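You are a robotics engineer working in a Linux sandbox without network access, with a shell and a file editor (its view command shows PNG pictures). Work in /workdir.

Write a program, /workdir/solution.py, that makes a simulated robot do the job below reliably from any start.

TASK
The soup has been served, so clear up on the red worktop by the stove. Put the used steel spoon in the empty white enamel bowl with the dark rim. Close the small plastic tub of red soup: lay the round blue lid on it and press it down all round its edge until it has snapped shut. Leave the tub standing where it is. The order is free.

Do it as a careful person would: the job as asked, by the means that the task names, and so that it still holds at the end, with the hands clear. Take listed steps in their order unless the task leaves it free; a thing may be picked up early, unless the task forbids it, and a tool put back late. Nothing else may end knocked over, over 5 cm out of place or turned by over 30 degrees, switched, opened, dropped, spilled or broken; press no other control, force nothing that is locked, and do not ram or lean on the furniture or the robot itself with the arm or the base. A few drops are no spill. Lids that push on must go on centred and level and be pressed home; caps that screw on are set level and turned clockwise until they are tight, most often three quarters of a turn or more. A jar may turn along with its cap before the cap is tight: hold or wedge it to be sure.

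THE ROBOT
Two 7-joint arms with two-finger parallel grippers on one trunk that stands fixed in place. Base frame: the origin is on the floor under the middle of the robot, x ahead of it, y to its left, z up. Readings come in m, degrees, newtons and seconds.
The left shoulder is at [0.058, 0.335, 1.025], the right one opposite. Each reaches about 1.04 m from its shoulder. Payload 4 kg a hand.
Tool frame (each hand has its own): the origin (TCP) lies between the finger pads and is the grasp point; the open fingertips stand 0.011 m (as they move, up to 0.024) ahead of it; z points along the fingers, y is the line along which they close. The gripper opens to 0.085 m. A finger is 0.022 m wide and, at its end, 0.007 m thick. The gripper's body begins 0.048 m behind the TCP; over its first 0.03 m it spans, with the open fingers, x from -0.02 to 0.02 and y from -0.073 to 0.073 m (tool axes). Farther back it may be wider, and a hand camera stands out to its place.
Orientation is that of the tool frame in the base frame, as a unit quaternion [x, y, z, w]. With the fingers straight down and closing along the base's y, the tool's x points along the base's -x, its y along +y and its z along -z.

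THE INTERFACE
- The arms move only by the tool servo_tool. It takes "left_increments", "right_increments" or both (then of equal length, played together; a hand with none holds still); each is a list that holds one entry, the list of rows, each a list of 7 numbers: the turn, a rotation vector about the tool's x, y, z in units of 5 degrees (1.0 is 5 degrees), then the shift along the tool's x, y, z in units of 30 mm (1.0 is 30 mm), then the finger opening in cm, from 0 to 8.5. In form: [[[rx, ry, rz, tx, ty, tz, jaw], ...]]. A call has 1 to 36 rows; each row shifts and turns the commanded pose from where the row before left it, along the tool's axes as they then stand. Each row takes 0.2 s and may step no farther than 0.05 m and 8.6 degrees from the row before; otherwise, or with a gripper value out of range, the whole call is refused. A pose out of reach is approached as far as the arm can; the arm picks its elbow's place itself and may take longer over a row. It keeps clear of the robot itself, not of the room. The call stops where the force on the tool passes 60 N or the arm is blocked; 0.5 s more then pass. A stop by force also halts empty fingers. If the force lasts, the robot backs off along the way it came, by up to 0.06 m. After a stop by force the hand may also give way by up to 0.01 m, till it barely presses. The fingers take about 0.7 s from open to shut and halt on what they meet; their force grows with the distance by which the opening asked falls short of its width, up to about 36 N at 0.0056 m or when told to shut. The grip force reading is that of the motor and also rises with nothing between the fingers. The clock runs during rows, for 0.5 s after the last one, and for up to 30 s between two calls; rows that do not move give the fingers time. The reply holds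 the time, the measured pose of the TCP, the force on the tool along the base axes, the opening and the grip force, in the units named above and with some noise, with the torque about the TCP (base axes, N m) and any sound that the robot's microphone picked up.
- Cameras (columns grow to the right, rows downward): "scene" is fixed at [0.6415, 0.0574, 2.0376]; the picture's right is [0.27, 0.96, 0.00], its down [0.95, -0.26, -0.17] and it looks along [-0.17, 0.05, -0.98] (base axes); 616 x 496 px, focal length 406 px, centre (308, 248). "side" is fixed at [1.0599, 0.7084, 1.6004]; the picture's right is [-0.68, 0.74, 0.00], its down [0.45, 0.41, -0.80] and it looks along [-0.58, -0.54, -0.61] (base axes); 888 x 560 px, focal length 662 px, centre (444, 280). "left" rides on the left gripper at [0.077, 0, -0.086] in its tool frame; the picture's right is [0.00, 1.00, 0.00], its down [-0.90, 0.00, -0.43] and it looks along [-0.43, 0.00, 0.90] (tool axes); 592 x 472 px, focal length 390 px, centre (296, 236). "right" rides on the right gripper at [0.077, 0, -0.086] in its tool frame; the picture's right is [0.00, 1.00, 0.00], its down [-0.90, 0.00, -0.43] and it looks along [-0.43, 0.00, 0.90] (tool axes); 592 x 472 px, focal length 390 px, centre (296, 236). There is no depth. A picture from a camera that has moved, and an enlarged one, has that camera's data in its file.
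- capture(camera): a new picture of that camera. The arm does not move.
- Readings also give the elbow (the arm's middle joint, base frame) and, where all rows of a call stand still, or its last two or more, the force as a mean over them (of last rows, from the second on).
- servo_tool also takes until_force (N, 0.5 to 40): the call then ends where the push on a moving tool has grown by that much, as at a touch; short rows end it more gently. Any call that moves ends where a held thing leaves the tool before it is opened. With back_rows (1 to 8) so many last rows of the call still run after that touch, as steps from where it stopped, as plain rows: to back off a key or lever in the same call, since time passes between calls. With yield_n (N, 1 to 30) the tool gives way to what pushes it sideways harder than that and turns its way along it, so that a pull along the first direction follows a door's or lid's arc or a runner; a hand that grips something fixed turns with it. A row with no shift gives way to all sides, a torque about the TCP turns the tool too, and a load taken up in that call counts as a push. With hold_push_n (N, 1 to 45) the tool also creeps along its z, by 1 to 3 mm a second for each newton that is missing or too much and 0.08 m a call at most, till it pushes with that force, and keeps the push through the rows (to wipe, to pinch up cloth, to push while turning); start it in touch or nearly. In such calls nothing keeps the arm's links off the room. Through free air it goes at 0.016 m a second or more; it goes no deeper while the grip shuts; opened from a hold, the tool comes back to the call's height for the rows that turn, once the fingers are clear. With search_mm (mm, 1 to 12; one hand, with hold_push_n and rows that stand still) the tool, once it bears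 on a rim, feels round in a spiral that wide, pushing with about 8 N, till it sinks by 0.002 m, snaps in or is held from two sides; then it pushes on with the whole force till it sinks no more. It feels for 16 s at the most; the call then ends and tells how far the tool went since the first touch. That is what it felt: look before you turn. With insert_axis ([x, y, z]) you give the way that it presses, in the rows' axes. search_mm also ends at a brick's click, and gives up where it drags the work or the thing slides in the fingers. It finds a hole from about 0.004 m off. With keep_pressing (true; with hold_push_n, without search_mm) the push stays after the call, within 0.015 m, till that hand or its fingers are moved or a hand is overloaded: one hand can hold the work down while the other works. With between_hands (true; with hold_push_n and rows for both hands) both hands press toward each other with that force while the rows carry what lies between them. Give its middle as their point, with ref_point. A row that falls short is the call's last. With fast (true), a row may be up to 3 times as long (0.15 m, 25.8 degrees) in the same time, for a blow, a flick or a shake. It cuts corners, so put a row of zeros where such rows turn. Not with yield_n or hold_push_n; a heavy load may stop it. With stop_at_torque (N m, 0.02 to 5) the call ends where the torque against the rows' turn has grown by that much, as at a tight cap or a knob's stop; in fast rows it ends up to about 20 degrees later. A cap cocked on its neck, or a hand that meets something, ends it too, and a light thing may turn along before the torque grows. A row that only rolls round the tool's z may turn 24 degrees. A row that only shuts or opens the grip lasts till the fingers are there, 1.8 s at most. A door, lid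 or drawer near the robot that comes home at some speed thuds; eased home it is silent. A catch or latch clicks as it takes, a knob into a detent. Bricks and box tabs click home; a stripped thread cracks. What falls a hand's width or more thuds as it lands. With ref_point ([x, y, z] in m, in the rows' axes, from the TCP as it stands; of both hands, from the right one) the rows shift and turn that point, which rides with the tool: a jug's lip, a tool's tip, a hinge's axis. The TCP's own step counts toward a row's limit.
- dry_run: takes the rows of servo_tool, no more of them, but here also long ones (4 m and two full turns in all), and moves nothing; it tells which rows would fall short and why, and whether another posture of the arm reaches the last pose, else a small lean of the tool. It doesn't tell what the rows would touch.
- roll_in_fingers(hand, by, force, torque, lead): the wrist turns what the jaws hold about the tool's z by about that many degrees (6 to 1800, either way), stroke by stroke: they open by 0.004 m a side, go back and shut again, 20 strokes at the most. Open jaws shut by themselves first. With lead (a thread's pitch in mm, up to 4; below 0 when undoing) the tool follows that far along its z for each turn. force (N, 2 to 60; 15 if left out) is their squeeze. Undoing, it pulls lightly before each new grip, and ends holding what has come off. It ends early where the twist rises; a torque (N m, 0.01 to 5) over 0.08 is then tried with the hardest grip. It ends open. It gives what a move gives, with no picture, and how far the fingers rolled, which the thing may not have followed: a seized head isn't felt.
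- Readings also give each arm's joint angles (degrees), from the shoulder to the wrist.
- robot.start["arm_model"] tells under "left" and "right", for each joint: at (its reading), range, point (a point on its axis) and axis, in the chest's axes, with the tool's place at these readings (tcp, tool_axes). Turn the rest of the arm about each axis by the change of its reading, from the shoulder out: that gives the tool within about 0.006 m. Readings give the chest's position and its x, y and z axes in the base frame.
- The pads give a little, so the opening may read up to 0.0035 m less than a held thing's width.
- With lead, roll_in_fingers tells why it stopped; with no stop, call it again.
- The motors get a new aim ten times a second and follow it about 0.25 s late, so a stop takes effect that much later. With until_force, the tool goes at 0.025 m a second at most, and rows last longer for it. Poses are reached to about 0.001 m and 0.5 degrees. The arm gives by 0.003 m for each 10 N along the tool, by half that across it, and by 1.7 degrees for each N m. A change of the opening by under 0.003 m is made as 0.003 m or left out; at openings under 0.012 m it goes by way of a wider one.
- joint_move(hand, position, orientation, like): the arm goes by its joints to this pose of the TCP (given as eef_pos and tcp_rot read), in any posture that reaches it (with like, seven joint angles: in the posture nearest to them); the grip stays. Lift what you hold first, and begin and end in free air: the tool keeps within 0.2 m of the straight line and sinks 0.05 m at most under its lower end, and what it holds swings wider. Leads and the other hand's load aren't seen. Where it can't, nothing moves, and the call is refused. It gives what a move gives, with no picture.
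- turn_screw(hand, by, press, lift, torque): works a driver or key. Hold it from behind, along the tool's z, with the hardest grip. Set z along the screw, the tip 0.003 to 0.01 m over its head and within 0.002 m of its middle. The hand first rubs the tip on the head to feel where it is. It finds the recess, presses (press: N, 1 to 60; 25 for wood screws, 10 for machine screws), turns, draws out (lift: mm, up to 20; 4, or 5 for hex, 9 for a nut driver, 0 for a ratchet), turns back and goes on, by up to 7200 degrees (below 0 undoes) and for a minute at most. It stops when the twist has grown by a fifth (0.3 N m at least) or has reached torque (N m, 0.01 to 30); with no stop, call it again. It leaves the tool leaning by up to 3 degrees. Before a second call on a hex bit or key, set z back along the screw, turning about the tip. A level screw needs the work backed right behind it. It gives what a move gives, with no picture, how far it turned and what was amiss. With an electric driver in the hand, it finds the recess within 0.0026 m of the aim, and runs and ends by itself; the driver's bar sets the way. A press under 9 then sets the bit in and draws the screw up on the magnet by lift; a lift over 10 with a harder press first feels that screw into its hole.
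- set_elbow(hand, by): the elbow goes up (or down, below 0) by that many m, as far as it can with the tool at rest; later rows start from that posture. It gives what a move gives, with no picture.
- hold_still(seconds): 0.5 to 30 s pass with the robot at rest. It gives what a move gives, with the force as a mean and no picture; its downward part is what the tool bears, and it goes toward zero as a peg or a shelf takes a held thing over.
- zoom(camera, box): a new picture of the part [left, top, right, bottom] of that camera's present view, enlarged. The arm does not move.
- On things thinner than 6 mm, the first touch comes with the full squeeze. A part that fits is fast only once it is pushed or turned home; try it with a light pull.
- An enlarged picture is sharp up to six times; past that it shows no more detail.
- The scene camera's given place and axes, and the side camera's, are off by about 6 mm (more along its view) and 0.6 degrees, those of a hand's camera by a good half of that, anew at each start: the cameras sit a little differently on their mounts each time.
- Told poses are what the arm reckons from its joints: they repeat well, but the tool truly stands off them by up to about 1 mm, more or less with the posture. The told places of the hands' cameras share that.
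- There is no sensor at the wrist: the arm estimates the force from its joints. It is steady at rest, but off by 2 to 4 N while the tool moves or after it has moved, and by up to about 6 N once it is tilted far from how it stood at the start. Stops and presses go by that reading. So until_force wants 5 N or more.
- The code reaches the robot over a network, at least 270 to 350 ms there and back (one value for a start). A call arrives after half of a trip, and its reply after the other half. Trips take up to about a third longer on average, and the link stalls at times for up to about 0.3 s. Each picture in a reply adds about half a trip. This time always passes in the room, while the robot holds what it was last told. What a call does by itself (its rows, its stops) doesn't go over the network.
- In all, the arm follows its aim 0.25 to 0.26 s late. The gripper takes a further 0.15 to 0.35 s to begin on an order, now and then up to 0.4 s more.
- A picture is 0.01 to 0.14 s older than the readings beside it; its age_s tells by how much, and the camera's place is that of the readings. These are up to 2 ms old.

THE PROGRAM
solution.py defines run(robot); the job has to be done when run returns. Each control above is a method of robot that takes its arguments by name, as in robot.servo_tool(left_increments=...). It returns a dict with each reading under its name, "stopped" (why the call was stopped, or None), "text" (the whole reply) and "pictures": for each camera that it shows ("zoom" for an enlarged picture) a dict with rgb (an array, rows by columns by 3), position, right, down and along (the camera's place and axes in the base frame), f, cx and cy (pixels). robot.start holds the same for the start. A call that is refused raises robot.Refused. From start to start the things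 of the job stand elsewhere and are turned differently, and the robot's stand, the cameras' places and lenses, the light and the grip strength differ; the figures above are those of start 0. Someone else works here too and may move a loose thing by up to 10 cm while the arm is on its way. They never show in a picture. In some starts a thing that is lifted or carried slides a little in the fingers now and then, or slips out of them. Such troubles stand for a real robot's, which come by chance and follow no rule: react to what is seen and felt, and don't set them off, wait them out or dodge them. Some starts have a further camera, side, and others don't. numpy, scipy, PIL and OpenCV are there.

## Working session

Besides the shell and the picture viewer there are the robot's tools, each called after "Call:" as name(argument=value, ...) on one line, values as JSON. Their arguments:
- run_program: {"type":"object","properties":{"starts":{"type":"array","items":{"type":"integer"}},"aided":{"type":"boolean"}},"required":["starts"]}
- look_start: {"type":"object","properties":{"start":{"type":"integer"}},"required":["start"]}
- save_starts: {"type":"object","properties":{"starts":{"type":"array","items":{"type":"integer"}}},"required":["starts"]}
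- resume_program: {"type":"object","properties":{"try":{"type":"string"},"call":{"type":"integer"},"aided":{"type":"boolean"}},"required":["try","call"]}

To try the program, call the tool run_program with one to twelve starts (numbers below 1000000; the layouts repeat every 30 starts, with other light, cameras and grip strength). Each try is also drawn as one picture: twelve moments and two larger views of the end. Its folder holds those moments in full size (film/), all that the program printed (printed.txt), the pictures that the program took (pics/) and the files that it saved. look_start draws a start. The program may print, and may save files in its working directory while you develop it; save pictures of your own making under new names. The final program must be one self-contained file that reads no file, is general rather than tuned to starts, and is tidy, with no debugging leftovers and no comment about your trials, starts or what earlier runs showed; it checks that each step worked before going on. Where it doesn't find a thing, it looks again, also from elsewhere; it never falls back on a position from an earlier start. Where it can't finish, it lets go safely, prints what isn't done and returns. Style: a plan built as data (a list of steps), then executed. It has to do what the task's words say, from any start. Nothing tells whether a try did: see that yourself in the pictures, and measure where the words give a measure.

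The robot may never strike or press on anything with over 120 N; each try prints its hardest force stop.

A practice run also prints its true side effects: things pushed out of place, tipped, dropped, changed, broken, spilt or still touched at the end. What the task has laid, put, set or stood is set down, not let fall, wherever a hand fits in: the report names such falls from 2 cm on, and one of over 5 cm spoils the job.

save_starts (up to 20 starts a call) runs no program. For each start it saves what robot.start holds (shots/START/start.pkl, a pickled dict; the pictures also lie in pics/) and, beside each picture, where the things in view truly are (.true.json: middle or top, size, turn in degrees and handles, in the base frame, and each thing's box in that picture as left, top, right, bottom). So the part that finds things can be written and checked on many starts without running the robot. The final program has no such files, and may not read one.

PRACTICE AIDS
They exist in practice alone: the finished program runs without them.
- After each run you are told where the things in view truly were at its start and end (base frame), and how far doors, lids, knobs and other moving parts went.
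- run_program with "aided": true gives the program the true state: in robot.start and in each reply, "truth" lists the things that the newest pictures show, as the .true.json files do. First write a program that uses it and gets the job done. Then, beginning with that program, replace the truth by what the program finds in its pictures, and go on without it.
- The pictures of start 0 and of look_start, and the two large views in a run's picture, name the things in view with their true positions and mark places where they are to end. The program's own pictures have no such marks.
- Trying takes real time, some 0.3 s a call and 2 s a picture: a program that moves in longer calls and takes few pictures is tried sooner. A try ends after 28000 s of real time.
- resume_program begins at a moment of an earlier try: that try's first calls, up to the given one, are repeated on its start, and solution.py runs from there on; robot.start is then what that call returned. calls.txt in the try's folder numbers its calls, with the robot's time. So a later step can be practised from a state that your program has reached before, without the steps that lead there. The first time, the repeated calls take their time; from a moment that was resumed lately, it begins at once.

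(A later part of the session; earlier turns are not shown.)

```bash
cd /workdir && cat parts/a_base.py parts/b_view.py parts/c_find.py
```

```text
"""Clear up after the soup: put the spoon in the enamel bowl and snap the lid onto the tub.

The fixed camera gives a first idea of where things are, and the hand cameras, calibrated on their own finger
pads, give the exact places. Moves are first simulated with a model of the arm and the furniture. The spoon is
thin and the lid is wider than the jaws, so each is slid part way over an edge of the worktop and taken by its
faces. After each goal of PLAN the robot looks at the whole worktop again to see what is left to do.
"""
import contextlib
import copy
from dataclasses import dataclass

import cv2
import numpy as np
from scipy.spatial.transform import Rotation

UP = np.array([0.0, 0.0, 1.0])

# Sizes (m). A round thing's shape is its radius at the top, its radius at the foot and its height.
TOP_Z, TOP_THICK, TOP_WIDTH, TOP_DEPTH = 0.91, 0.04, 0.41, 0.66
LID_R, LID_H = 0.058, 0.010
TUB_R, TUB_Z = 0.055, TOP_Z + 0.070
BOWL_R, BOWL_Z = 0.076, TOP_Z + 0.084
LID, TUB, BOWL = (LID_R, LID_R, LID_H), (TUB_R, 0.046, TUB_Z - TOP_Z), (BOWL_R, BOWL_R, 0.0)
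OPEN = 0.085


class Trouble(Exception):
    """A step did not work; the executor decides whether to try again."""


# ---------------------------------------------------------------- geometry

def unit(v):
    v = np.asarray(v, float)
    return v / (np.linalg.norm(v, axis=-1, keepdims=True) + 1e-15)


def heading(degrees):
    a = np.radians(degrees)
    return np.stack([np.cos(a), np.sin(a), np.zeros_like(a)], -1)


def bearing(v):
    return np.degrees(np.arctan2(v[..., 1], v[..., 0]))


def wrap(degrees):
    return (degrees + 180) % 360 - 180


def at_height(points, z):
    return np.asarray(points, float)[..., :2] @ np.eye(2, 3) + np.asarray(z)[..., None] * UP


def apart(a, b):
    """Distance as seen from above."""
    return np.linalg.norm(a[..., :2] - b[..., :2], axis=-1)


def grid(*values):
    """All combinations of the values, one to a row."""
    return np.stack(np.meshgrid(*values, indexing='ij'), -1).reshape(-1, len(values))


def turn(axis, degrees):
    return Rotation.from_rotvec(np.radians(degrees)[..., None] * np.eye(3)['xyz'.index(axis)]).as_matrix()


def turned(axes, v):
    return (axes @ np.asarray(v, float)[..., None])[..., 0]


def tool_axes(azimuth, tilt, roll):
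    """Fingers `tilt` degrees from straight down, toward `azimuth`. Roll 180 has the camera on top, 90 on the left."""
    return turn('z', azimuth) @ turn('y', 180 - tilt) @ turn('z', roll)


def between(a, b, pace, swing):
    """Evenly spaced poses after pose a up to pose b. A pose is a position and axes, or arrays of them."""
    rotation = Rotation.from_matrix(np.swapaxes(a[1], -1, -2) @ b[1]).as_rotvec()
    distance, angle = (np.linalg.norm(change, axis=-1).max() for change in (b[0] - a[0], np.degrees(rotation)))
    shares = np.linspace(0, 1, int(max(distance / pace, angle / swing) - 1e-6) + 2)[1:]
    return [(a[0] + t * (b[0] - a[0]), a[1] @ Rotation.from_rotvec(t * rotation).as_matrix()) for t in shares]


def shifted(pose, by):
    return pose[0] + by, pose[1]


def pick(poses, which):
    return [(position[which], axes[which]) for position, axes in poses]


# ---------------------------------------------------------------- pictures

class View:
    """A picture with its camera, and the colour measures that tell the things apart."""

    def __init__(self, picture):
        red, green, blue = cv2.split(np.asarray(picture['rgb'], np.float32))
        total = red + green + blue + 20
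        self.pale = np.minimum(np.minimum(red, green), blue)
        self.blue = blue - red
        self.warm = (red - green) / total
        self.crimson = (red - 2 * green + blue - 2 * np.abs(green - blue)) / total
        self.clear = np.pad(np.ones(np.subtract(red.shape, 4), np.uint8), 2)
        self.place = np.array(picture['position'], float)
        self.axes = Rotation.from_matrix(np.array([picture[k] for k in ('right', 'down', 'along')]).T).as_matrix()
        self.f = picture['f']
        self.centre = np.array([picture['cx'], picture['cy']], float)

    def remounted(self, mount):
        """The same picture with the camera shifted (m) and turned (rad) in its own axes."""
        other = copy.copy(self)
        other.place = self.place + self.axes @ mount[:3]
        other.axes = self.axes @ Rotation.from_rotvec(mount[3:]).as_matrix()
        return other

    def pixels(self, points):
        local = (points - self.place) @ self.axes
        return self.centre + self.f * local[..., :2] / np.maximum(local[..., 2:], 1e-3)

    def hide(self, corners):
        """Leave out of account what lies behind the convex body with these corners."""
        cv2.fillConvexPoly(self.clear, cv2.convexHull(self.pixels(corners).round().astype(np.int32)), 0)

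    def shows(self, pixels):
        return sample(self.clear, pixels) > 0

    def scale(self, point):
        """Pixels to the metre at this point."""
        return self.f / max((point - self.place) @ self.axes[:, 2], 0.02)


def sample(image, pixels):
    """The image at these pixels (rows by columns by 2); zero outside."""
    where = np.clip(pixels - 0.5, -9, 9999).astype(np.float32)
    return cv2.remap(image, where[..., 0], where[..., 1], cv2.INTER_LINEAR)


def contrast(view, image, points, outward, most):
    """For each row of edge points, how much higher `image` is just inside than just outside (at most 1)."""
    scores = []
    for rows in np.array_split(points, len(points) // 2000 + 1):
        inside, outside = view.pixels(rows - outward), view.pixels(rows + outward)
        step = np.clip((sample(image, inside) - sample(image, outside)) / most, -0.5, 1)
        scores.append((step * view.shows(inside) * view.shows(outside)).mean(1))
    return np.concatenate(scores)


def in_picture(view, points, along, outward):
    """Edge points with the edge's direction and a direction off the thing, as pixels and normals to the edge."""
    pixels = view.pixels(points)
    along, outward = (view.pixels(points + 1e-4 * way) - pixels for way in (along, outward))
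    across = unit(along[:, ::-1] * [1, -1])
    return pixels, across * np.sign((across * outward).sum(1, keepdims=True))


def fit_edges(view, image, outline, guess, spread, reaches, least_step):
    """Fit a shape to the edges at which `image` falls from inside to outside.

    outline(values) gives the shape's edge in the picture, and `spread` how far each value may be off the
    guess. Returns the values and the share of the edge in view that the picture bears out.
    """
    guess, spread = np.asarray(guess, float), np.asarray(spread, float)
    values = guess
    for reach in reaches:
        points, outward = outline(values)
        pace = max(0.5, reach / 16)
        offsets = np.arange(-reach - 2 * pace, reach + 2.5 * pace, pace)
        rays = points[:, None] + offsets[:, None] * outward[:, None]
        profile = sample(cv2.GaussianBlur(image, (0, 0), max(0.6, pace)), rays)
        fall = profile[:, :-4] - profile[:, 4:]
        peak = np.clip((fall * (1 - 0.5 * (offsets[2:-2] / reach) ** 2)).argmax(1), 1, fall.shape[1] - 2)
        before, top, after = (fall[np.arange(len(fall)), peak + k] for k in (-1, 0, 1))
        vertex = np.clip(0.5 * (before - after) / np.minimum(before - 2 * top + after, -1e-9), -1, 1)
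        exists = outward.any(1)
        in_view = exists & view.shows(rays).all(1)
        good = in_view & (top > least_step)
        if good.sum() < 8:
            return values, 0.0
        miss = (offsets[peak + 2] + vertex * pace)[good]
        slope = np.stack([((outline(values + 1e-4 * step)[0] - points) * outward).sum(1)[good] * 1e4
                          for step in np.diag(spread)], 1)
        change = np.zeros(len(values))
        for width in np.geomspace(reach, max(0.4, reach / 5), 10):
            weighted = slope.T / (width ** 2 + (miss - slope @ change) ** 2)
            change = np.linalg.solve(weighted @ slope + np.eye(len(values)), weighted @ miss - (values - guess) / spread)
        values = values + change * spread
    return values, (np.abs(miss - slope @ change) < 0.4 * reach).sum() / max(in_view.sum(), 0.7 * exists.sum())


def calibrate(view, pose, gap):
    """The mounting error of a hand camera, from the light strips on the sides of its open finger pads."""
    x, inner, outer, near, far = 0.011, gap / 2 + 0.0015, gap / 2 + 0.0067, -0.0265, 0.0078
    long, short = np.linspace(near + 0.002, far - 0.002, 12), np.linspace(inner + 0.001, outer - 0.001, 6)
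    edges = [([x, side * y, z], [0, side * out, 0]) for side in (-1, 1)
             for y, out in ((inner, -1), (outer, 1)) for z in long]
    edges += [([x, side * y, z], [0, 0, out]) for side in (-1, 1) for z, out in ((near, -1), (far, 1)) for y in short]
    points, outward = (turned(pose[1], part) for part in zip(*edges))
    points, along = points + pose[0], np.cross(pose[1][:, 0], outward)
    shifts = grid(*[np.linspace(-0.009, 0.009, 19)] * 2, np.linspace(-0.014, 0.014, 15))
    scores = contrast(view, np.log(view.pale + 20), points - turned(view.axes, shifts)[:, None], 0.0012 * outward, 0.6)
    mount, support = fit_edges(view, view.pale, lambda m: in_picture(view.remounted(m), points, along, outward),
                               [*shifts[scores.argmax()], 0, 0, 0], [0.01] * 3 + [0.003] * 3, (6, 3, 2.5), 10)
    return mount if support > 0.8 else None


# ---------------------------------------------------------------- finding things

@dataclass
class Worktop:
    """Its front corner on the free side; `u` runs from there to the wall and `v` to the stove."""
    corner: np.ndarray
    azimuth: float

    @property
    def u(self):
        return heading(self.azimuth)

    @property
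    def v(self):
        return heading(self.azimuth + 90)

    def local(self, points):
        return (points - at_height(self.corner, 0)) @ turn('z', self.azimuth)

    def point(self, u, v, z):
        return at_height(self.corner + np.multiply.outer(u, self.u) + np.multiply.outer(v, self.v), z)

    def places(self, z, pace):
        return self.point(*grid(np.arange(-0.02, TOP_DEPTH - 0.1, pace), np.arange(-0.02, TOP_WIDTH + 0.03, pace)).T, z)


@dataclass
class Spoon:
    centre: np.ndarray
    azimuth: float  # toward its head

    def point(self, along):
        return self.centre + np.asarray(along)[..., None] * heading(self.azimuth)


def worktop_edges(view, corner, azimuth, count):
    """The front and free edges as the camera sees them: the slab's lower edge where its side shows."""
    u, v = heading(azimuth), heading(azimuth + 90)
    along, outward = np.repeat([v, u], count, 0), np.repeat([-u, -v], count, 0)
    points = corner[..., None, :] + np.tile(np.linspace(0.01, 0.39, count), 2)[:, None] * along
    return points - TOP_THICK * UP * (((view.place - points) * outward).sum(-1, keepdims=True) > 0), along, outward


def fit_worktop(view, near, reach):
    reaches = np.maximum(4, np.array([reach, reach / 2, 0.003]) * view.scale(near.point(0.1, 0.1, TOP_Z)))
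    values, support = fit_edges(
        view, view.crimson, lambda w: in_picture(view, *worktop_edges(view, at_height(w, TOP_Z), w[2], 60)),
        [*near.corner[:2], near.azimuth], [reach, reach, 50 * reach], reaches, 0.05)
    return Worktop(at_height(values, TOP_Z), values[2]), support


def find_worktop(view):
    corners = grid(np.arange(0.2, 0.8, 0.01), np.arange(-0.35, 0.3, 0.01), [TOP_Z])
    smooth, found = cv2.GaussianBlur(view.crimson, (0, 0), 1.5), []
    for azimuth in range(-70, -19, 5):
        points, _, outward = worktop_edges(view, corners, azimuth, 16)
        scores = contrast(view, smooth, points, 0.012 * outward, 0.2)
        found.append((scores.max(), scores.argmax(), azimuth))
    _, best, azimuth = max(found)
    top, support = fit_worktop(view, Worktop(corners[best], azimuth), 0.025)
    return top if support > 0.5 else None


def round_outline(view, shape, centre, normal=UP):
    """The outline, from any side, of a round thing with the middle of its top at `centre`."""
    radius, foot_radius, height = shape
    first = unit(np.cross([0, 1, 0], normal))
    plane = np.array([first, np.cross(normal, first)])
    eye = view.place - centre
    over, flare = eye @ normal, (radius - foot_radius) / max(height, 1e-6)
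    grazing = np.degrees(np.arccos(np.clip((radius + flare * over) / np.linalg.norm(plane @ eye), -1, 1)))
    angles = np.arange(0, 360, 4.0)
    ring = heading(angles + bearing(plane @ eye))[:, :2] @ plane
    facing = np.abs(wrap(angles)) < grazing
    flanks = np.repeat(heading(bearing(plane @ eye) + np.array([-grazing, grazing]))[:, :2] @ plane, 12, 0)
    down = (foot_radius - radius) * flanks - height * normal
    points = np.r_[radius * ring, foot_radius * ring - height * normal,
                   radius * flanks + np.tile(np.linspace(0.2, 0.8, 12), 2)[:, None] * down]
    along = np.r_[np.tile(np.cross(normal, ring), (2, 1)), unit(down)]
    long_flanks = height * np.linalg.norm(plane @ unit(eye)) * view.scale(centre) > 12 and 0 < grazing
    exists = np.r_[facing != (over > 0), facing != (over < -height), [long_flanks] * 24]
    return in_picture(view, centre + points, along, (points + height / 2 * normal) * exists[:, None])


def fit_round(view, image, shape, guess, step, reach=0.006):
    """Where an upright round thing near `guess` is, from the edges at which `image` falls outward."""
    values, support = fit_edges(
        view, image, lambda v: round_outline(view, np.add(shape, [v[3], v[3], 0]), v[:3]), [*guess, 0],
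        [0.01, 0.01, 0.0005, 0.0005], np.maximum(3, np.array([reach, 0.003, 0.002]) * view.scale(guess)), step / 3)
    return at_height(values, guess[2]), support


def round_scores(view, image, shape, places, step):
    """How well the picture shows the outline of an upright round thing at each of these places."""
    radius, foot_radius, height = shape
    ring = heading(np.arange(32) * 360 / 32)
    points = places[:, None] + radius * ring
    facing = ((view.place - points) * (height * ring - (radius - foot_radius) * UP)).sum(-1, keepdims=True) > 0
    points = points + facing * ((foot_radius - radius) * ring - height * UP)
    return contrast(view, cv2.GaussianBlur(image, (0, 0), 0.7), points, 0.003 * ring, step)


def find_round(view, image, shape, places, step, accept):
    """The middle of the top of the round thing with this shape whose inside passes `accept`, seen from above."""
    scores = round_scores(view, image, shape, places, step)
    disc = np.linspace(0.15, 0.85, 8)[:, None, None] * shape[0] * heading(np.arange(0, 360, 12))
    for _ in range(4):
        guess = places[scores.argmax()]
        centre, support = fit_round(view, image, shape, guess, step)
        inside = view.pixels(centre + disc)
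        seen = view.shows(inside)
        if support > 0.55 and seen.any() and accept(lambda measure: sample(measure, inside)[seen]):
            return centre
        scores[apart(places, guess) < 0.03] = -1
    return None


def find_tub(view, top):
    return find_round(view, view.pale, TUB, top.places(TUB_Z, 0.004), 50,
                      lambda inside: (inside(view.warm) > 0.2).mean() > 0.12)


def find_tub_under(view, lid):
    """The tub from its foot and flanks, for a lid that lies on it."""
    ring = 1.02 * LID_R * heading(np.arange(0, 360, 15))
    rest = copy.copy(view)
    rest.clear = view.clear.copy()
    rest.hide(lid + np.r_[ring + 0.003 * UP, ring - LID_H * UP])
    places = at_height(lid, TUB_Z) + grid(*[np.arange(-TUB_R, TUB_R, 0.002)] * 2, [0])
    guess = places[round_scores(rest, view.pale, TUB, places, 50).argmax()]
    tub, support = fit_round(rest, view.pale, TUB, guess, 50, 0.004)
    return tub if support > 0.25 else None


def find_bowl(view, top):
    return find_round(view, np.log(view.pale + 15), BOWL, top.places(BOWL_Z, 0.003), 0.7,
                      lambda inside: ((np.abs(inside(view.warm)) < 0.1) & (inside(view.pale) > 25)).mean() > 0.6)


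def fit_tilted_lid(view, guess, normal=UP, reach=0.012):
    """The middle of the lid's top and its upward direction, for a lid that need not lie level."""
    values, support = fit_edges(
        view, view.blue, lambda v: round_outline(view, LID, v[:3], unit([v[3], v[4], 1])), [*guess, *normal[:2]],
        [0.01, 0.01, 0.005, 0.1, 0.1], np.maximum(3, np.array([reach, reach / 2, 0.003, 0.0015]) * view.scale(guess)), 8)
    return values[:3], unit([values[3], values[4], 1]), support


def find_lid(view, top):
    """The lid and its upward direction, lying level on the worktop or else at any height and tilt."""
    lid = find_round(view, view.blue, LID, top.places(TOP_Z + LID_H, 0.004), 60,
                     lambda inside: (inside(view.blue) > 15).mean() > 0.5)
    guesses = [] if lid is None else [lid]
    places = top.places(TUB_Z + LID_H / 2, 0.004)
    disc = places[:, None] + np.concatenate([r * LID_R * heading(np.arange(0, 360, 30)) for r in (0.4, 0.9)])
    blueness = np.clip(sample(view.blue, view.pixels(disc)), 0, 30).mean(1)
    if blueness.max() > 15:
        guesses.append(places[blueness > 0.95 * blueness.max()].mean(0))
    fits = [fit_tilted_lid(view, guess) for guess in guesses]
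    centre, normal, support = max(fits, key=lambda fit: fit[2], default=(None, None, 0))
    if support < 0.6:
        return None, None
    return (lid, UP) if lid is not None and centre[2] < lid[2] + 0.015 else (centre, normal)


def shows_lid(view, lid):
    """Whether what the picture shows of this place is blue inside the lid's edge and not outside it."""
    rings = view.pixels(lid + np.multiply.outer((0.5, 0.85, 1.25), LID_R * heading(np.arange(0, 360, 5))))
    agrees = (sample(view.blue, rings) > 5) == np.array([[True], [True], [False]])
    return (view.shows(rings) & ~agrees).sum() <= 0.15 * view.shows(rings).sum()


def handle_width(along):
    return np.interp(along, (-0.078, 0.032), (0.018, 0.006))


# One side of the spoon: along it from its middle, out from its axis, and up from what it lies on.
SPOON_SIDE = np.array([(s, handle_width(s) / 2, 0.002) for s in np.linspace(-0.078, 0.028, 16)]
                      + [(0.061 - 0.0295 * np.cos(a), 0.019 * np.sin(a), 0.008) for a in np.radians(range(30, 170, 15))])


def spoon_outline(view, values):
    side = np.r_[[(-0.09, 0.0035, 0.002), (-0.085, 0.007, 0.002)], SPOON_SIDE]
    edge = turned(turn('z', values[2]), np.r_[side, side[::-1] * [1, -1, 1]])
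    along = unit(np.roll(edge, -1, 0) - np.roll(edge, 1, 0))
    return in_picture(view, at_height(values, TOP_Z) + edge, along, np.cross(UP, along))


def fit_spoon(view, near, reach=0.008):
    values, support = fit_edges(
        view, -view.warm, lambda s: spoon_outline(view, s), [*near.centre[:2], near.azimuth],
        [0.005, 0.005, 4], np.maximum(3, np.array([reach, 0.004, 0.002]) * view.scale(near.centre)), 0.05)
    return Spoon(at_height(values, TOP_Z), values[2]), support


def find_spoon(view, top):
    """The spoon lying on the worktop: a grey shape with red on both sides all along."""
    pace, border = 0.0015, 0.13
    u, v = np.meshgrid(np.arange(-border, TOP_DEPTH, pace), np.arange(-border, TOP_WIDTH + border, pace))
    pixels = view.pixels(top.point(u, v, TOP_Z + 0.003))
    red = np.where(view.shows(pixels), sample(cv2.GaussianBlur(view.warm, (0, 0), 0.6), pixels), np.float32(0.1))
    surround = cv2.blur(red, (21, 21))
    trough = (red == cv2.erode(red, np.ones((1, 3), np.uint8))) | (red == cv2.erode(red, np.ones((3, 1), np.uint8)))
    on_top = (np.minimum(u, v) > -0.02) & (u < TOP_DEPTH - 0.11) & (v < TOP_WIDTH + 0.02)
    rows, columns = np.nonzero(trough & on_top & (surround > 0.13) & (red < surround - 0.06))
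    if not len(rows):
        return None

    def redness(azimuth, share, beyond):
        shape = turned(turn('z', azimuth), SPOON_SIDE * [1, share, 1] + [0, beyond, 0])
        steps = np.round(shape / pace).astype(int)
        return red[rows[:, None] + steps[:, 1], columns[:, None] + steps[:, 0]]

    found = []
    for azimuth in range(0, 360, 4):
        inside = sum(redness(azimuth, share, 0) for share in (-0.5, 0, 0.5)) / 3
        beside = np.minimum(redness(azimuth, 1, 0.006), redness(azimuth, -1, -0.006))
        scores = np.clip((beside - inside) / 0.2, -0.3, 1).mean(1)
        found.append((scores.max(), rows[scores.argmax()], columns[scores.argmax()], azimuth))
    score, row, column, azimuth = max(found)
    spoon, support = fit_spoon(view, Spoon(top.point(u[row, column], v[row, column], TOP_Z), azimuth + top.azimuth))
    return spoon if score > 0.6 and support > 0.25 else None


def find_handle(view, bowl):
    """The end of the handle of a spoon that leans in the bowl: a strip unlike both its sides, running out over the rim."""
    crossing, skew, slope = grid(np.arange(0, 360, 2), np.arange(-30, 31, 6), (35, 42)).T
    beyond = np.linspace(-0.06, 0.036, 25)
    way = turned(turn('z', crossing + skew) @ turn('y', -slope), [1, 0, 0])
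    middle = (bowl + 0.002 * UP + BOWL_R * heading(crossing))[:, None] + beyond[:, None] * way[:, None]
    aside = (handle_width(-0.047 - beyond) / 2 + 0.003)[:, None] * heading(crossing + skew + 90)[:, None]
    image = cv2.GaussianBlur(np.log(view.pale + 15), (0, 0), 0.6)
    pixels = [view.pixels(middle + side * aside) for side in (-1, 0, 1)]
    left, strip, right = (sample(image, p) for p in pixels)
    unlike = np.maximum(strip - np.maximum(left, right), np.minimum(left, right) - strip)
    unlike = np.clip(unlike / 0.2, -0.5, 1) * view.shows(pixels[0]) * view.shows(pixels[2])
    scores = unlike.mean(1)
    return middle[scores.argmax(), -1] if scores.max() > 0.55 else None
```

```bash
cd /workdir && cat parts/d_arm.py parts/e_spoonplan.py parts/f_motion.py
```

```text
# ---------------------------------------------------------------- the arms and the room

def tip_reach(gap):
    """How far the fingertips stand ahead of the TCP at this opening."""
    return np.sqrt(0.0571 ** 2 - (gap / 2 - 0.005) ** 2) - 0.0328


def hand_balls(gap):
    """Balls (x, y, z, radius) in the tool frame that fill out the hand, with some room to spare."""
    half, tip = gap / 2, tip_reach(gap)
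    finger = [(x, half + 0.0035, tip - back, 0.004) for x in (-0.007, 0.007) for back in (0.004, 0.017, 0.03)]
    finger += [(0, half + 0.008, tip - 0.014, 0.007), (0, half + 0.010, tip - 0.03, 0.009),
               (0, half + 0.014, tip - 0.049, 0.015), (0, 0.044 + 0.15 * gap, -0.067, 0.018), (0.055, 0.03, -0.153, 0.032)]
    body = [(0, 0, z, 0.045) for z in (-0.095, -0.13, -0.17, -0.21, -0.25)]
    body += [(0, 0, -0.065, 0.028), (-0.034, 0, -0.103, 0.028), (0.045, 0, -0.105, 0.028), (0.078, 0, -0.105, 0.031)]
    return np.r_[finger, np.multiply(finger, [1, -1, 1, 1]), body]


def carried(balls, pose):
    """Balls given in the tool frame, in the base frame."""
    centres = pose[0][..., None, :] + balls[..., :3] @ np.swapaxes(pose[1], -1, -2)
    return np.concatenate([centres, np.broadcast_to(balls[..., 3:], (*centres.shape[:-1], 1))], -1)


class Room:
    """What an arm has to keep clear of: the furniture round the worktop, upright round things and the bowl."""

    # From and to, in the worktop's u, v and height.
    FURNITURE = np.array([
        [(0.0, 0.0, 0.0), (TOP_DEPTH, TOP_WIDTH, TOP_Z)],
        [(-0.06, 0.03, 0.0), (0.0, TOP_WIDTH, 0.86)],  # drawer handles
        [(-0.04, TOP_WIDTH, 0.0), (0.7, 1.3, 0.95)],  # stove
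        [(-0.12, TOP_WIDTH, 0.0), (0.0, 1.3, 0.9)],  # its knobs and door handle
        [(0.25, -0.02, 1.33), (0.7, 0.46, 2.3)],  # wall cupboard
        [(0.12, 0.43, 1.44), (0.7, 1.3, 2.3)],  # hood
        [(0.62, -1.5, 0.0), (0.8, 1.3, 2.3)],  # wall
    ])

    def __init__(self, top, posts=(), bowl=None, back=0.4):
        """Posts are a top's middle and a shape. From u = `back` on stand the things that are no part of the job."""
        self.top, self.posts, self.bowl = top, posts, bowl
        self.boxes = [*self.FURNITURE, [(back, 0.015, TOP_Z), (0.7, TOP_WIDTH, 1.05)]]

    def is_clear(self, balls):
        points = balls[..., :3]
        if self.top is None:
            return (points[..., 2] - balls[..., 3] > 1.05).all(-1)
        local = self.top.local(points)
        free = [np.linalg.norm(local - np.clip(local, low, high), axis=-1) for low, high in self.boxes]
        for centre, (radius, foot_radius, height) in self.posts:
            over = points[..., 2] - centre[2]
            beside = apart(points, centre) - np.interp(over, (-height, 0), (foot_radius, radius))
            free.append(np.hypot(np.maximum(beside, 0), np.maximum(over, 0)))
        if self.bowl is not None:
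            free.append(np.hypot(apart(points, self.bowl) - BOWL_R - 0.001, np.maximum(points[..., 2] - BOWL_Z, 0)) - 0.005)
        return (np.min(free, 0) > balls[..., 3]).all(-1)


class Chain:
    """The joints of one arm, for many postures at once (degrees, one posture to a row)."""

    def __init__(self, model, chest, chest_axes):
        self.rest, self.range = np.array(model['at']), np.array(model['range'])
        self.points = chest + np.array(model['point']) @ chest_axes
        self.axes = unit(model['axis']) @ chest_axes
        self.tcp = chest + np.array(model['tcp']) @ chest_axes
        self.tool = Rotation.from_matrix((np.array(model['tool_axes']) @ chest_axes).T).as_matrix()
        self.shoulder = self.points[1]

    def forward(self, postures):
        """The tool's pose, and each joint's place and axis."""
        total, place, points, axes = np.eye(3)[None], self.points[:1], [], []
        links = np.diff([*self.points, self.tcp], axis=0)
        for axis, angle, link in zip(self.axes, np.radians(postures - self.rest).T, links):
            cross, angle = np.cross(np.eye(3), axis), angle[:, None, None]
            total = total @ (np.eye(3) + np.sin(angle) * cross + (1 - np.cos(angle)) * cross @ cross)
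            points.append(np.broadcast_to(place, (len(postures), 3)))
            axes.append(total @ axis)
            place = place + total @ link
        return (place, total @ self.tool), np.stack(points, 1), np.stack(axes, 1)

    def solve(self, postures, pose, rounds):
        """Bring the tool to the pose with the least motion of the joints, as the robot does; and whether it got there."""
        for _ in range(rounds):
            (tcp, tool), points, axes = self.forward(postures)
            miss = np.c_[pose[0] - tcp, 0.3 * Rotation.from_matrix(pose[1] @ tool.transpose(0, 2, 1)).as_rotvec()]
            effect = np.concatenate([np.cross(axes, tcp[:, None] - points), 0.3 * axes], 2)
            damped = effect.transpose(0, 2, 1) @ effect + 1e-4 * np.eye(6)
            step = np.degrees(turned(effect, np.linalg.solve(damped, miss[..., None])[..., 0]))
            postures = postures + step * np.minimum(1, 25 / (np.abs(step).max(1, keepdims=True) + 1e-9))
        return postures, np.linalg.norm(miss, axis=1) < 0.002

    def allows(self, postures):
        spare = np.array([5, 5, 5, 3, 5, 3, 6])
        return ((postures > self.range[:, 0] + spare) & (postures < self.range[:, 1] - spare)).all(1) & (postures[:, 3] > 14)

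    def postures_for(self, pose):
        """For each pose six postures (three places of the elbow, the wrist bent either way): which pose, and the posture."""
        which, elbow = grid(np.arange(len(pose[0])), [0, -40, 40]).T
        facing = -bearing(self.wrist(pose) - self.shoulder)[which]
        seeds = np.tile([0.0, 35, 0, 80, 0, 45, 0], (len(which), 1))
        seeds[:, 0], seeds[:, 2] = facing - 0.9 * elbow, elbow
        postures, reached = self.solve(seeds, (pose[0][which], pose[1][which]), 25)
        postures = wrap(np.r_[postures, postures * [1, 1, 1, 1, 1, -1, 1] + [0, 0, 0, 0, 180, 0, 180]])
        good = np.tile(reached, 2) & self.allows(postures)
        return np.tile(which, 2)[good], postures[good]

    @staticmethod
    def wrist(pose):
        return pose[0] - 0.3095 * pose[1][..., 2]

    def stretch(self, pose):
        return np.linalg.norm(self.wrist(pose) - self.shoulder, axis=-1)

    def drawn_in(self, pose, stretch):
        """The pose, moved level toward the shoulder as far as needed to have the wrist within this distance."""
        arm = self.wrist(pose) - self.shoulder
        excess = apart(arm, 0 * arm) - np.sqrt(np.maximum(stretch ** 2 - arm[..., 2] ** 2, 0.01))
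        return shifted(pose, -np.maximum(excess, 0)[..., None] * unit(at_height(arm, 0)))

    def balls(self, postures, gap):
        pose, points, _ = self.forward(postures)
        limbs = [points[:, a] + share * (points[:, b] - points[:, a])
                 for a, b in ((1, 3), (3, 5)) for share in (0.5, 0.75, 1)]
        limbs = np.concatenate([np.stack(limbs, 1), np.full((len(postures), len(limbs), 1), 0.075)], 2)
        return np.concatenate([carried(hand_balls(gap), pose), limbs], 1)

    def can_swing(self, first, last, room, gap):
        """Whether even motion of the joints between these postures keeps clear of the room and the hand near its line."""
        share = np.linspace(0, 1, 25)[1:, None, None]
        path = (first + share * (last - first)).reshape(-1, 7)
        balls = self.balls(path, gap).reshape(len(share), len(first), -1, 4)
        balls[..., 3] += 0.025 * np.sqrt(np.sin(np.pi * share).clip(0))
        a, b, tcp = (self.forward(postures)[0][0].reshape(-1, len(first), 3) for postures in (first, last, path))
        near = np.linalg.norm(tcp - a - share * (b - a), axis=-1) < 0.19
        return (room.is_clear(balls) & near & (tcp[..., 2] > np.minimum(a, b)[..., 2] - 0.045)).all(0)

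    def follow(self, postures, stops, room, gap):
        """Simulate straight moves from the first stop through the others; tells for which postures they go well."""
        postures, good = postures.copy(), np.ones(len(postures), bool)
        for a, b in zip(stops, stops[1:]):
            for position, axes in between(a, b, 0.025, 8) if good.any() else ():
                live = np.nonzero(good)[0]
                if len(live):
                    postures[live], reached = self.solve(postures[live], (position[live], axes[live]), 3)
                    good[live] = reached & self.allows(postures[live]) & room.is_clear(self.balls(postures[live], gap))
        return good


# ---------------------------------------------------------------- poses of the hand

ENTRY_Z = 1.16


def entry_above(chain, top, pose):
    """A pose high over and short of this one, clear of the wall cupboard, to which the arm can swing safely."""
    pose = chain.drawn_in((at_height(pose[0], ENTRY_Z), pose[1]), 0.66)
    foremost = np.maximum(top.local(chain.wrist(pose)), top.local(pose[0]))[..., :1]
    upright = pose[1][..., 2, 2:] < -0.3
    return shifted(pose, -np.maximum(foremost - 0.1, 0) * upright * top.u)


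def approach_stops(chain, top, pose):
    """The stops by which the hand comes down to just over a pose."""
    hover = chain.drawn_in(shifted(pose, 0.1 * UP), 0.71)
    return [entry_above(chain, top, pose), hover, shifted(pose, 0.025 * UP), shifted(pose, 0.006 * UP)]


def leaving_stops(chain, top, pose):
    """The stops by which the hand backs off along its fingers and rises into free air."""
    position, axes = back = shifted(pose, -0.03 * pose[1][..., 2])
    raised = at_height(position, np.maximum(position[..., 2], 1.06)), axes
    return [back, chain.drawn_in(raised, 0.71), entry_above(chain, top, back)]


def fingertip_pose(point, axes, gap=0.0):
    """The pose with these axes at which the fingertips' lowest corner rests on the point."""
    corner = np.multiply.outer(-0.007 * np.clip(20 * axes[..., 2, 0], -1, 1), [1, 0, 0]) + [0, 0, tip_reach(gap) - 0.004]
    return point + 0.004 * UP - turned(axes, corner), axes


def edge_on(tip, azimuth, tilt=90, roll=90):
    """The pose of a hand on its side, with the middle between its shut fingertips at `tip`."""
    axes = tool_axes(azimuth, tilt, roll)
    return tip - tip_reach(0) * axes[..., 2], axes


def pinch_stops(pinch):
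    """From where the hand looks at a thing that overhangs the worktop, down beside the worktop, and in over the thing."""
    ahead = pinch[1][..., 2]
    return [shifted(pinch, 0.085 * UP - 0.05 * ahead), shifted(pinch, -0.035 * ahead), pinch]


# ---------------------------------------------------------------- moving and looking

class Arm:
    """One arm of the robot: its readings, the pose it was last told to hold, and its moves."""

    def __init__(self, robot, side):
        self.robot, self.side, self.reply = robot, side, robot.start
        chest, chest_axes = (np.array(robot.start[name]) for name in ('chest position', 'chest axes'))
        self.chain = Chain(robot.start['arm_model'][side], chest, chest_axes)
        self.rest = np.array([0.3, 0.48 if side == 'left' else -0.48, 1.2]), tool_axes(0, 20, 180)
        self.aim, self.jaw, self.resting = self.pose, OPEN, False
        self.trail = []  # the poses through which a held thing has come
        self.heard = ''
        self.mount = calibrate(View(robot.start['pictures'][side]), self.pose, self.gap)

    @property
    def pose(self):
        position, orientation = (self.reply[self.side + name] for name in ('_eef_pos', '_tcp_rot'))
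        return np.array(position), Rotation.from_quat(orientation).as_matrix()

    @property
    def posture(self):
        return np.array(self.reply[self.side + '_joint angles'])

    @property
    def gap(self):
        return self.reply[self.side + '_finger_gap']

    @property
    def holds(self):
        return self.jaw == 0 and self.gap > 0.0012

    def play(self, poses, **options):
        """One row for each pose. Tells why the robot stopped short, if it did."""
        self.resting = False
        for first in range(0, len(poses), 36):
            rows = []
            for position, axes in poses[first:first + 36]:
                rotation = np.degrees(Rotation.from_matrix(self.aim[1].T @ axes).as_rotvec())
                shift = (position - self.aim[0]) @ self.aim[1]
                rows.append(np.r_[rotation / 5, shift / 0.03, 100 * self.jaw].tolist())
                self.aim = position, axes
            try:
                self.reply = self.robot.servo_tool(**{self.side + '_increments': [rows]}, **options)
            except self.robot.Refused as refusal:
                self.aim = self.pose
                raise Trouble(f'the {self.side} hand may not move so: {refusal}') from None
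            self.heard += ''.join(line for line in self.reply['text'].splitlines() if line.startswith('heard'))
            if self.reply['stopped']:
                self.aim = self.pose
                return self.reply['stopped']
        return None

    def move(self, *stops, pace=0.03, swing=7):
        """Go straight from stop to stop, by at most `pace` (m) and `swing` (degrees) a row."""
        if self.holds:
            self.trail.append(self.aim)
        stopped = self.play([pose for a, b in zip((self.aim, *stops), stops) for pose in between(a, b, pace, swing)])
        if stopped:
            raise Trouble(f'the {self.side} hand stopped: {stopped}')
        if np.linalg.norm(self.pose[0] - self.aim[0]) > 0.015:
            self.aim = self.pose
            raise Trouble(f'the {self.side} hand fell short')

    def settle(self, pose, pace=0.01):
        """Move to the pose, and make up for what the arm misses it by."""
        self.move(pose, pace=pace)
        self.move(shifted(pose, pose[0] - self.pose[0]))

    def feel(self, pose, force, pace=0.002):
        """Go slowly toward the pose until the hand meets this force; tells whether it did."""
        start = self.aim[0]
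        stopped = self.play(between(self.aim, pose, pace, 3), until_force=force)
        if stopped and 'as much as was asked' not in stopped:
            raise Trouble(f'the {self.side} hand stopped: {stopped}')
        if stopped:
            way = unit(pose[0] - start)
            self.aim = start + way * ((self.pose[0] - start) @ way), pose[1]
        return bool(stopped)

    def set_jaws(self, opening):
        if opening != self.jaw:
            self.jaw, self.trail = opening, []
            self.play([self.aim])

    def withdraw(self, top):
        if self.aim[0][2] < ENTRY_Z - 0.03:
            back, *higher = leaving_stops(self.chain, top, self.aim)
            self.move(back, pace=0.008)
            self.move(*higher)

    def swing(self, pose, posture, room):
        """Go by the joints to a pose in free air, by way of the rest pose if there is no other clear way."""
        if self.try_swing(pose, posture, room):
            return
        self.park(room)
        if not self.try_swing(pose, posture, room):
            raise Trouble(f'the {self.side} arm finds no clear way')

    def try_swing(self, pose, posture, room):
        """Go there directly, or else by the shortest clear detour; tells whether it could."""
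        start = self.posture
        if self.chain.can_swing(start[None], posture[None], room, self.jaw) and self.joint_move(pose, posture):
            return True
        vias = (start + posture) / 2 + np.random.default_rng(0).normal(size=(300, 7)) * np.linspace(0, 35, 300)[:, None]
        vias = vias[self.chain.allows(vias) & self.chain.can_swing(start + 0 * vias, vias, room, self.jaw)]
        for via in vias[self.chain.can_swing(vias, posture + 0 * vias, room, self.jaw)][:5] if len(vias) else ():
            if self.joint_move(pick([self.chain.forward(via[None])[0]], 0)[0], via):
                return self.joint_move(pose, posture)
        return False

    def joint_move(self, pose, posture):
        try:
            self.reply = self.robot.joint_move(hand=self.side, position=pose[0].tolist(), like=posture.tolist(),
                                               orientation=Rotation.from_matrix(pose[1]).as_quat().tolist())
        except self.robot.Refused:
            return False
        self.aim, self.resting = pose, False
        if self.reply['stopped']:
            self.aim = self.pose
            raise Trouble(f'the {self.side} arm stopped: {self.reply["stopped"]}')
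        return True

    def park(self, room):
        if not self.resting:
            postures = self.chain.postures_for(pick([self.rest], None)[0])[1]
            nearest = np.argsort(np.abs(postures - self.posture).sum(1) + 3 * np.abs(postures[:, 2]))
            self.resting = any(self.try_swing(self.rest, posture, room) for posture in postures[nearest])
        if not self.resting:
            raise Trouble(f'the {self.side} arm cannot get out of the way')

    def look(self):
        """A picture from the hand's camera, corrected for its mounting, with the fingers blanked out."""
        view = View(self.robot.capture(camera=self.side)['pictures'][self.side])
        if self.mount is None and self.gap > OPEN - 0.001:
            self.mount = calibrate(view, self.pose, self.gap)
        if self.mount is not None:
            view = view.remounted(self.mount)
        half, tip = self.gap / 2, tip_reach(self.gap)
        pad = grid((-0.012, 0.012), (half - 0.0005, half + 0.0075), (tip, tip - 0.038))
        back = grid((-0.008, 0.008), (half + 0.006, half + 0.0145), (tip - 0.006, tip - 0.04))
        knuckle = np.r_[grid((-0.015, 0.015), (half + 0.001, half + 0.025), [tip - 0.037]),
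                        grid((-0.02, 0.02), (0.008, 0.08), [-0.06])]
        for part in (pad, back, knuckle):
            for side in (-1, 1):
                view.hide(self.pose[0] + turned(self.pose[1], part * [1, side, 1]))
        return view

    def passable(self, room, stops, gap):
        """Of several ways (arrays of stops), those that the arm can follow: their numbers and first postures."""
        which, postures = self.chain.postures_for(stops[0]) if len(stops[0][0]) else (np.zeros(0, int), np.zeros((0, 7)))
        good = self.chain.follow(postures, pick(stops, which), room, gap)
        return which[good], postures[good]

    def plan(self, room, stops, gap, costs):
        """Of several ways, the cheapest that the arm can follow: its number and first posture."""
        order = np.argsort(costs)[:np.isfinite(costs).sum()]
        order = order[np.all([self.chain.stretch(stop) < 0.722 for stop in pick(stops, order)], 0)]
        for batch in np.array_split(order, len(order) // 60 + 1):
            which, postures = self.passable(room, pick(stops, batch), gap)
            if len(which):
                effort = np.abs(postures[:, 2]) / 150 + np.abs(postures - self.posture).sum(1) / 1000
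                best = (costs[batch[which]] + effort).argmin()
                return batch[which[best]], postures[best]
        raise Trouble(f'the {self.side} arm cannot reach there')
```

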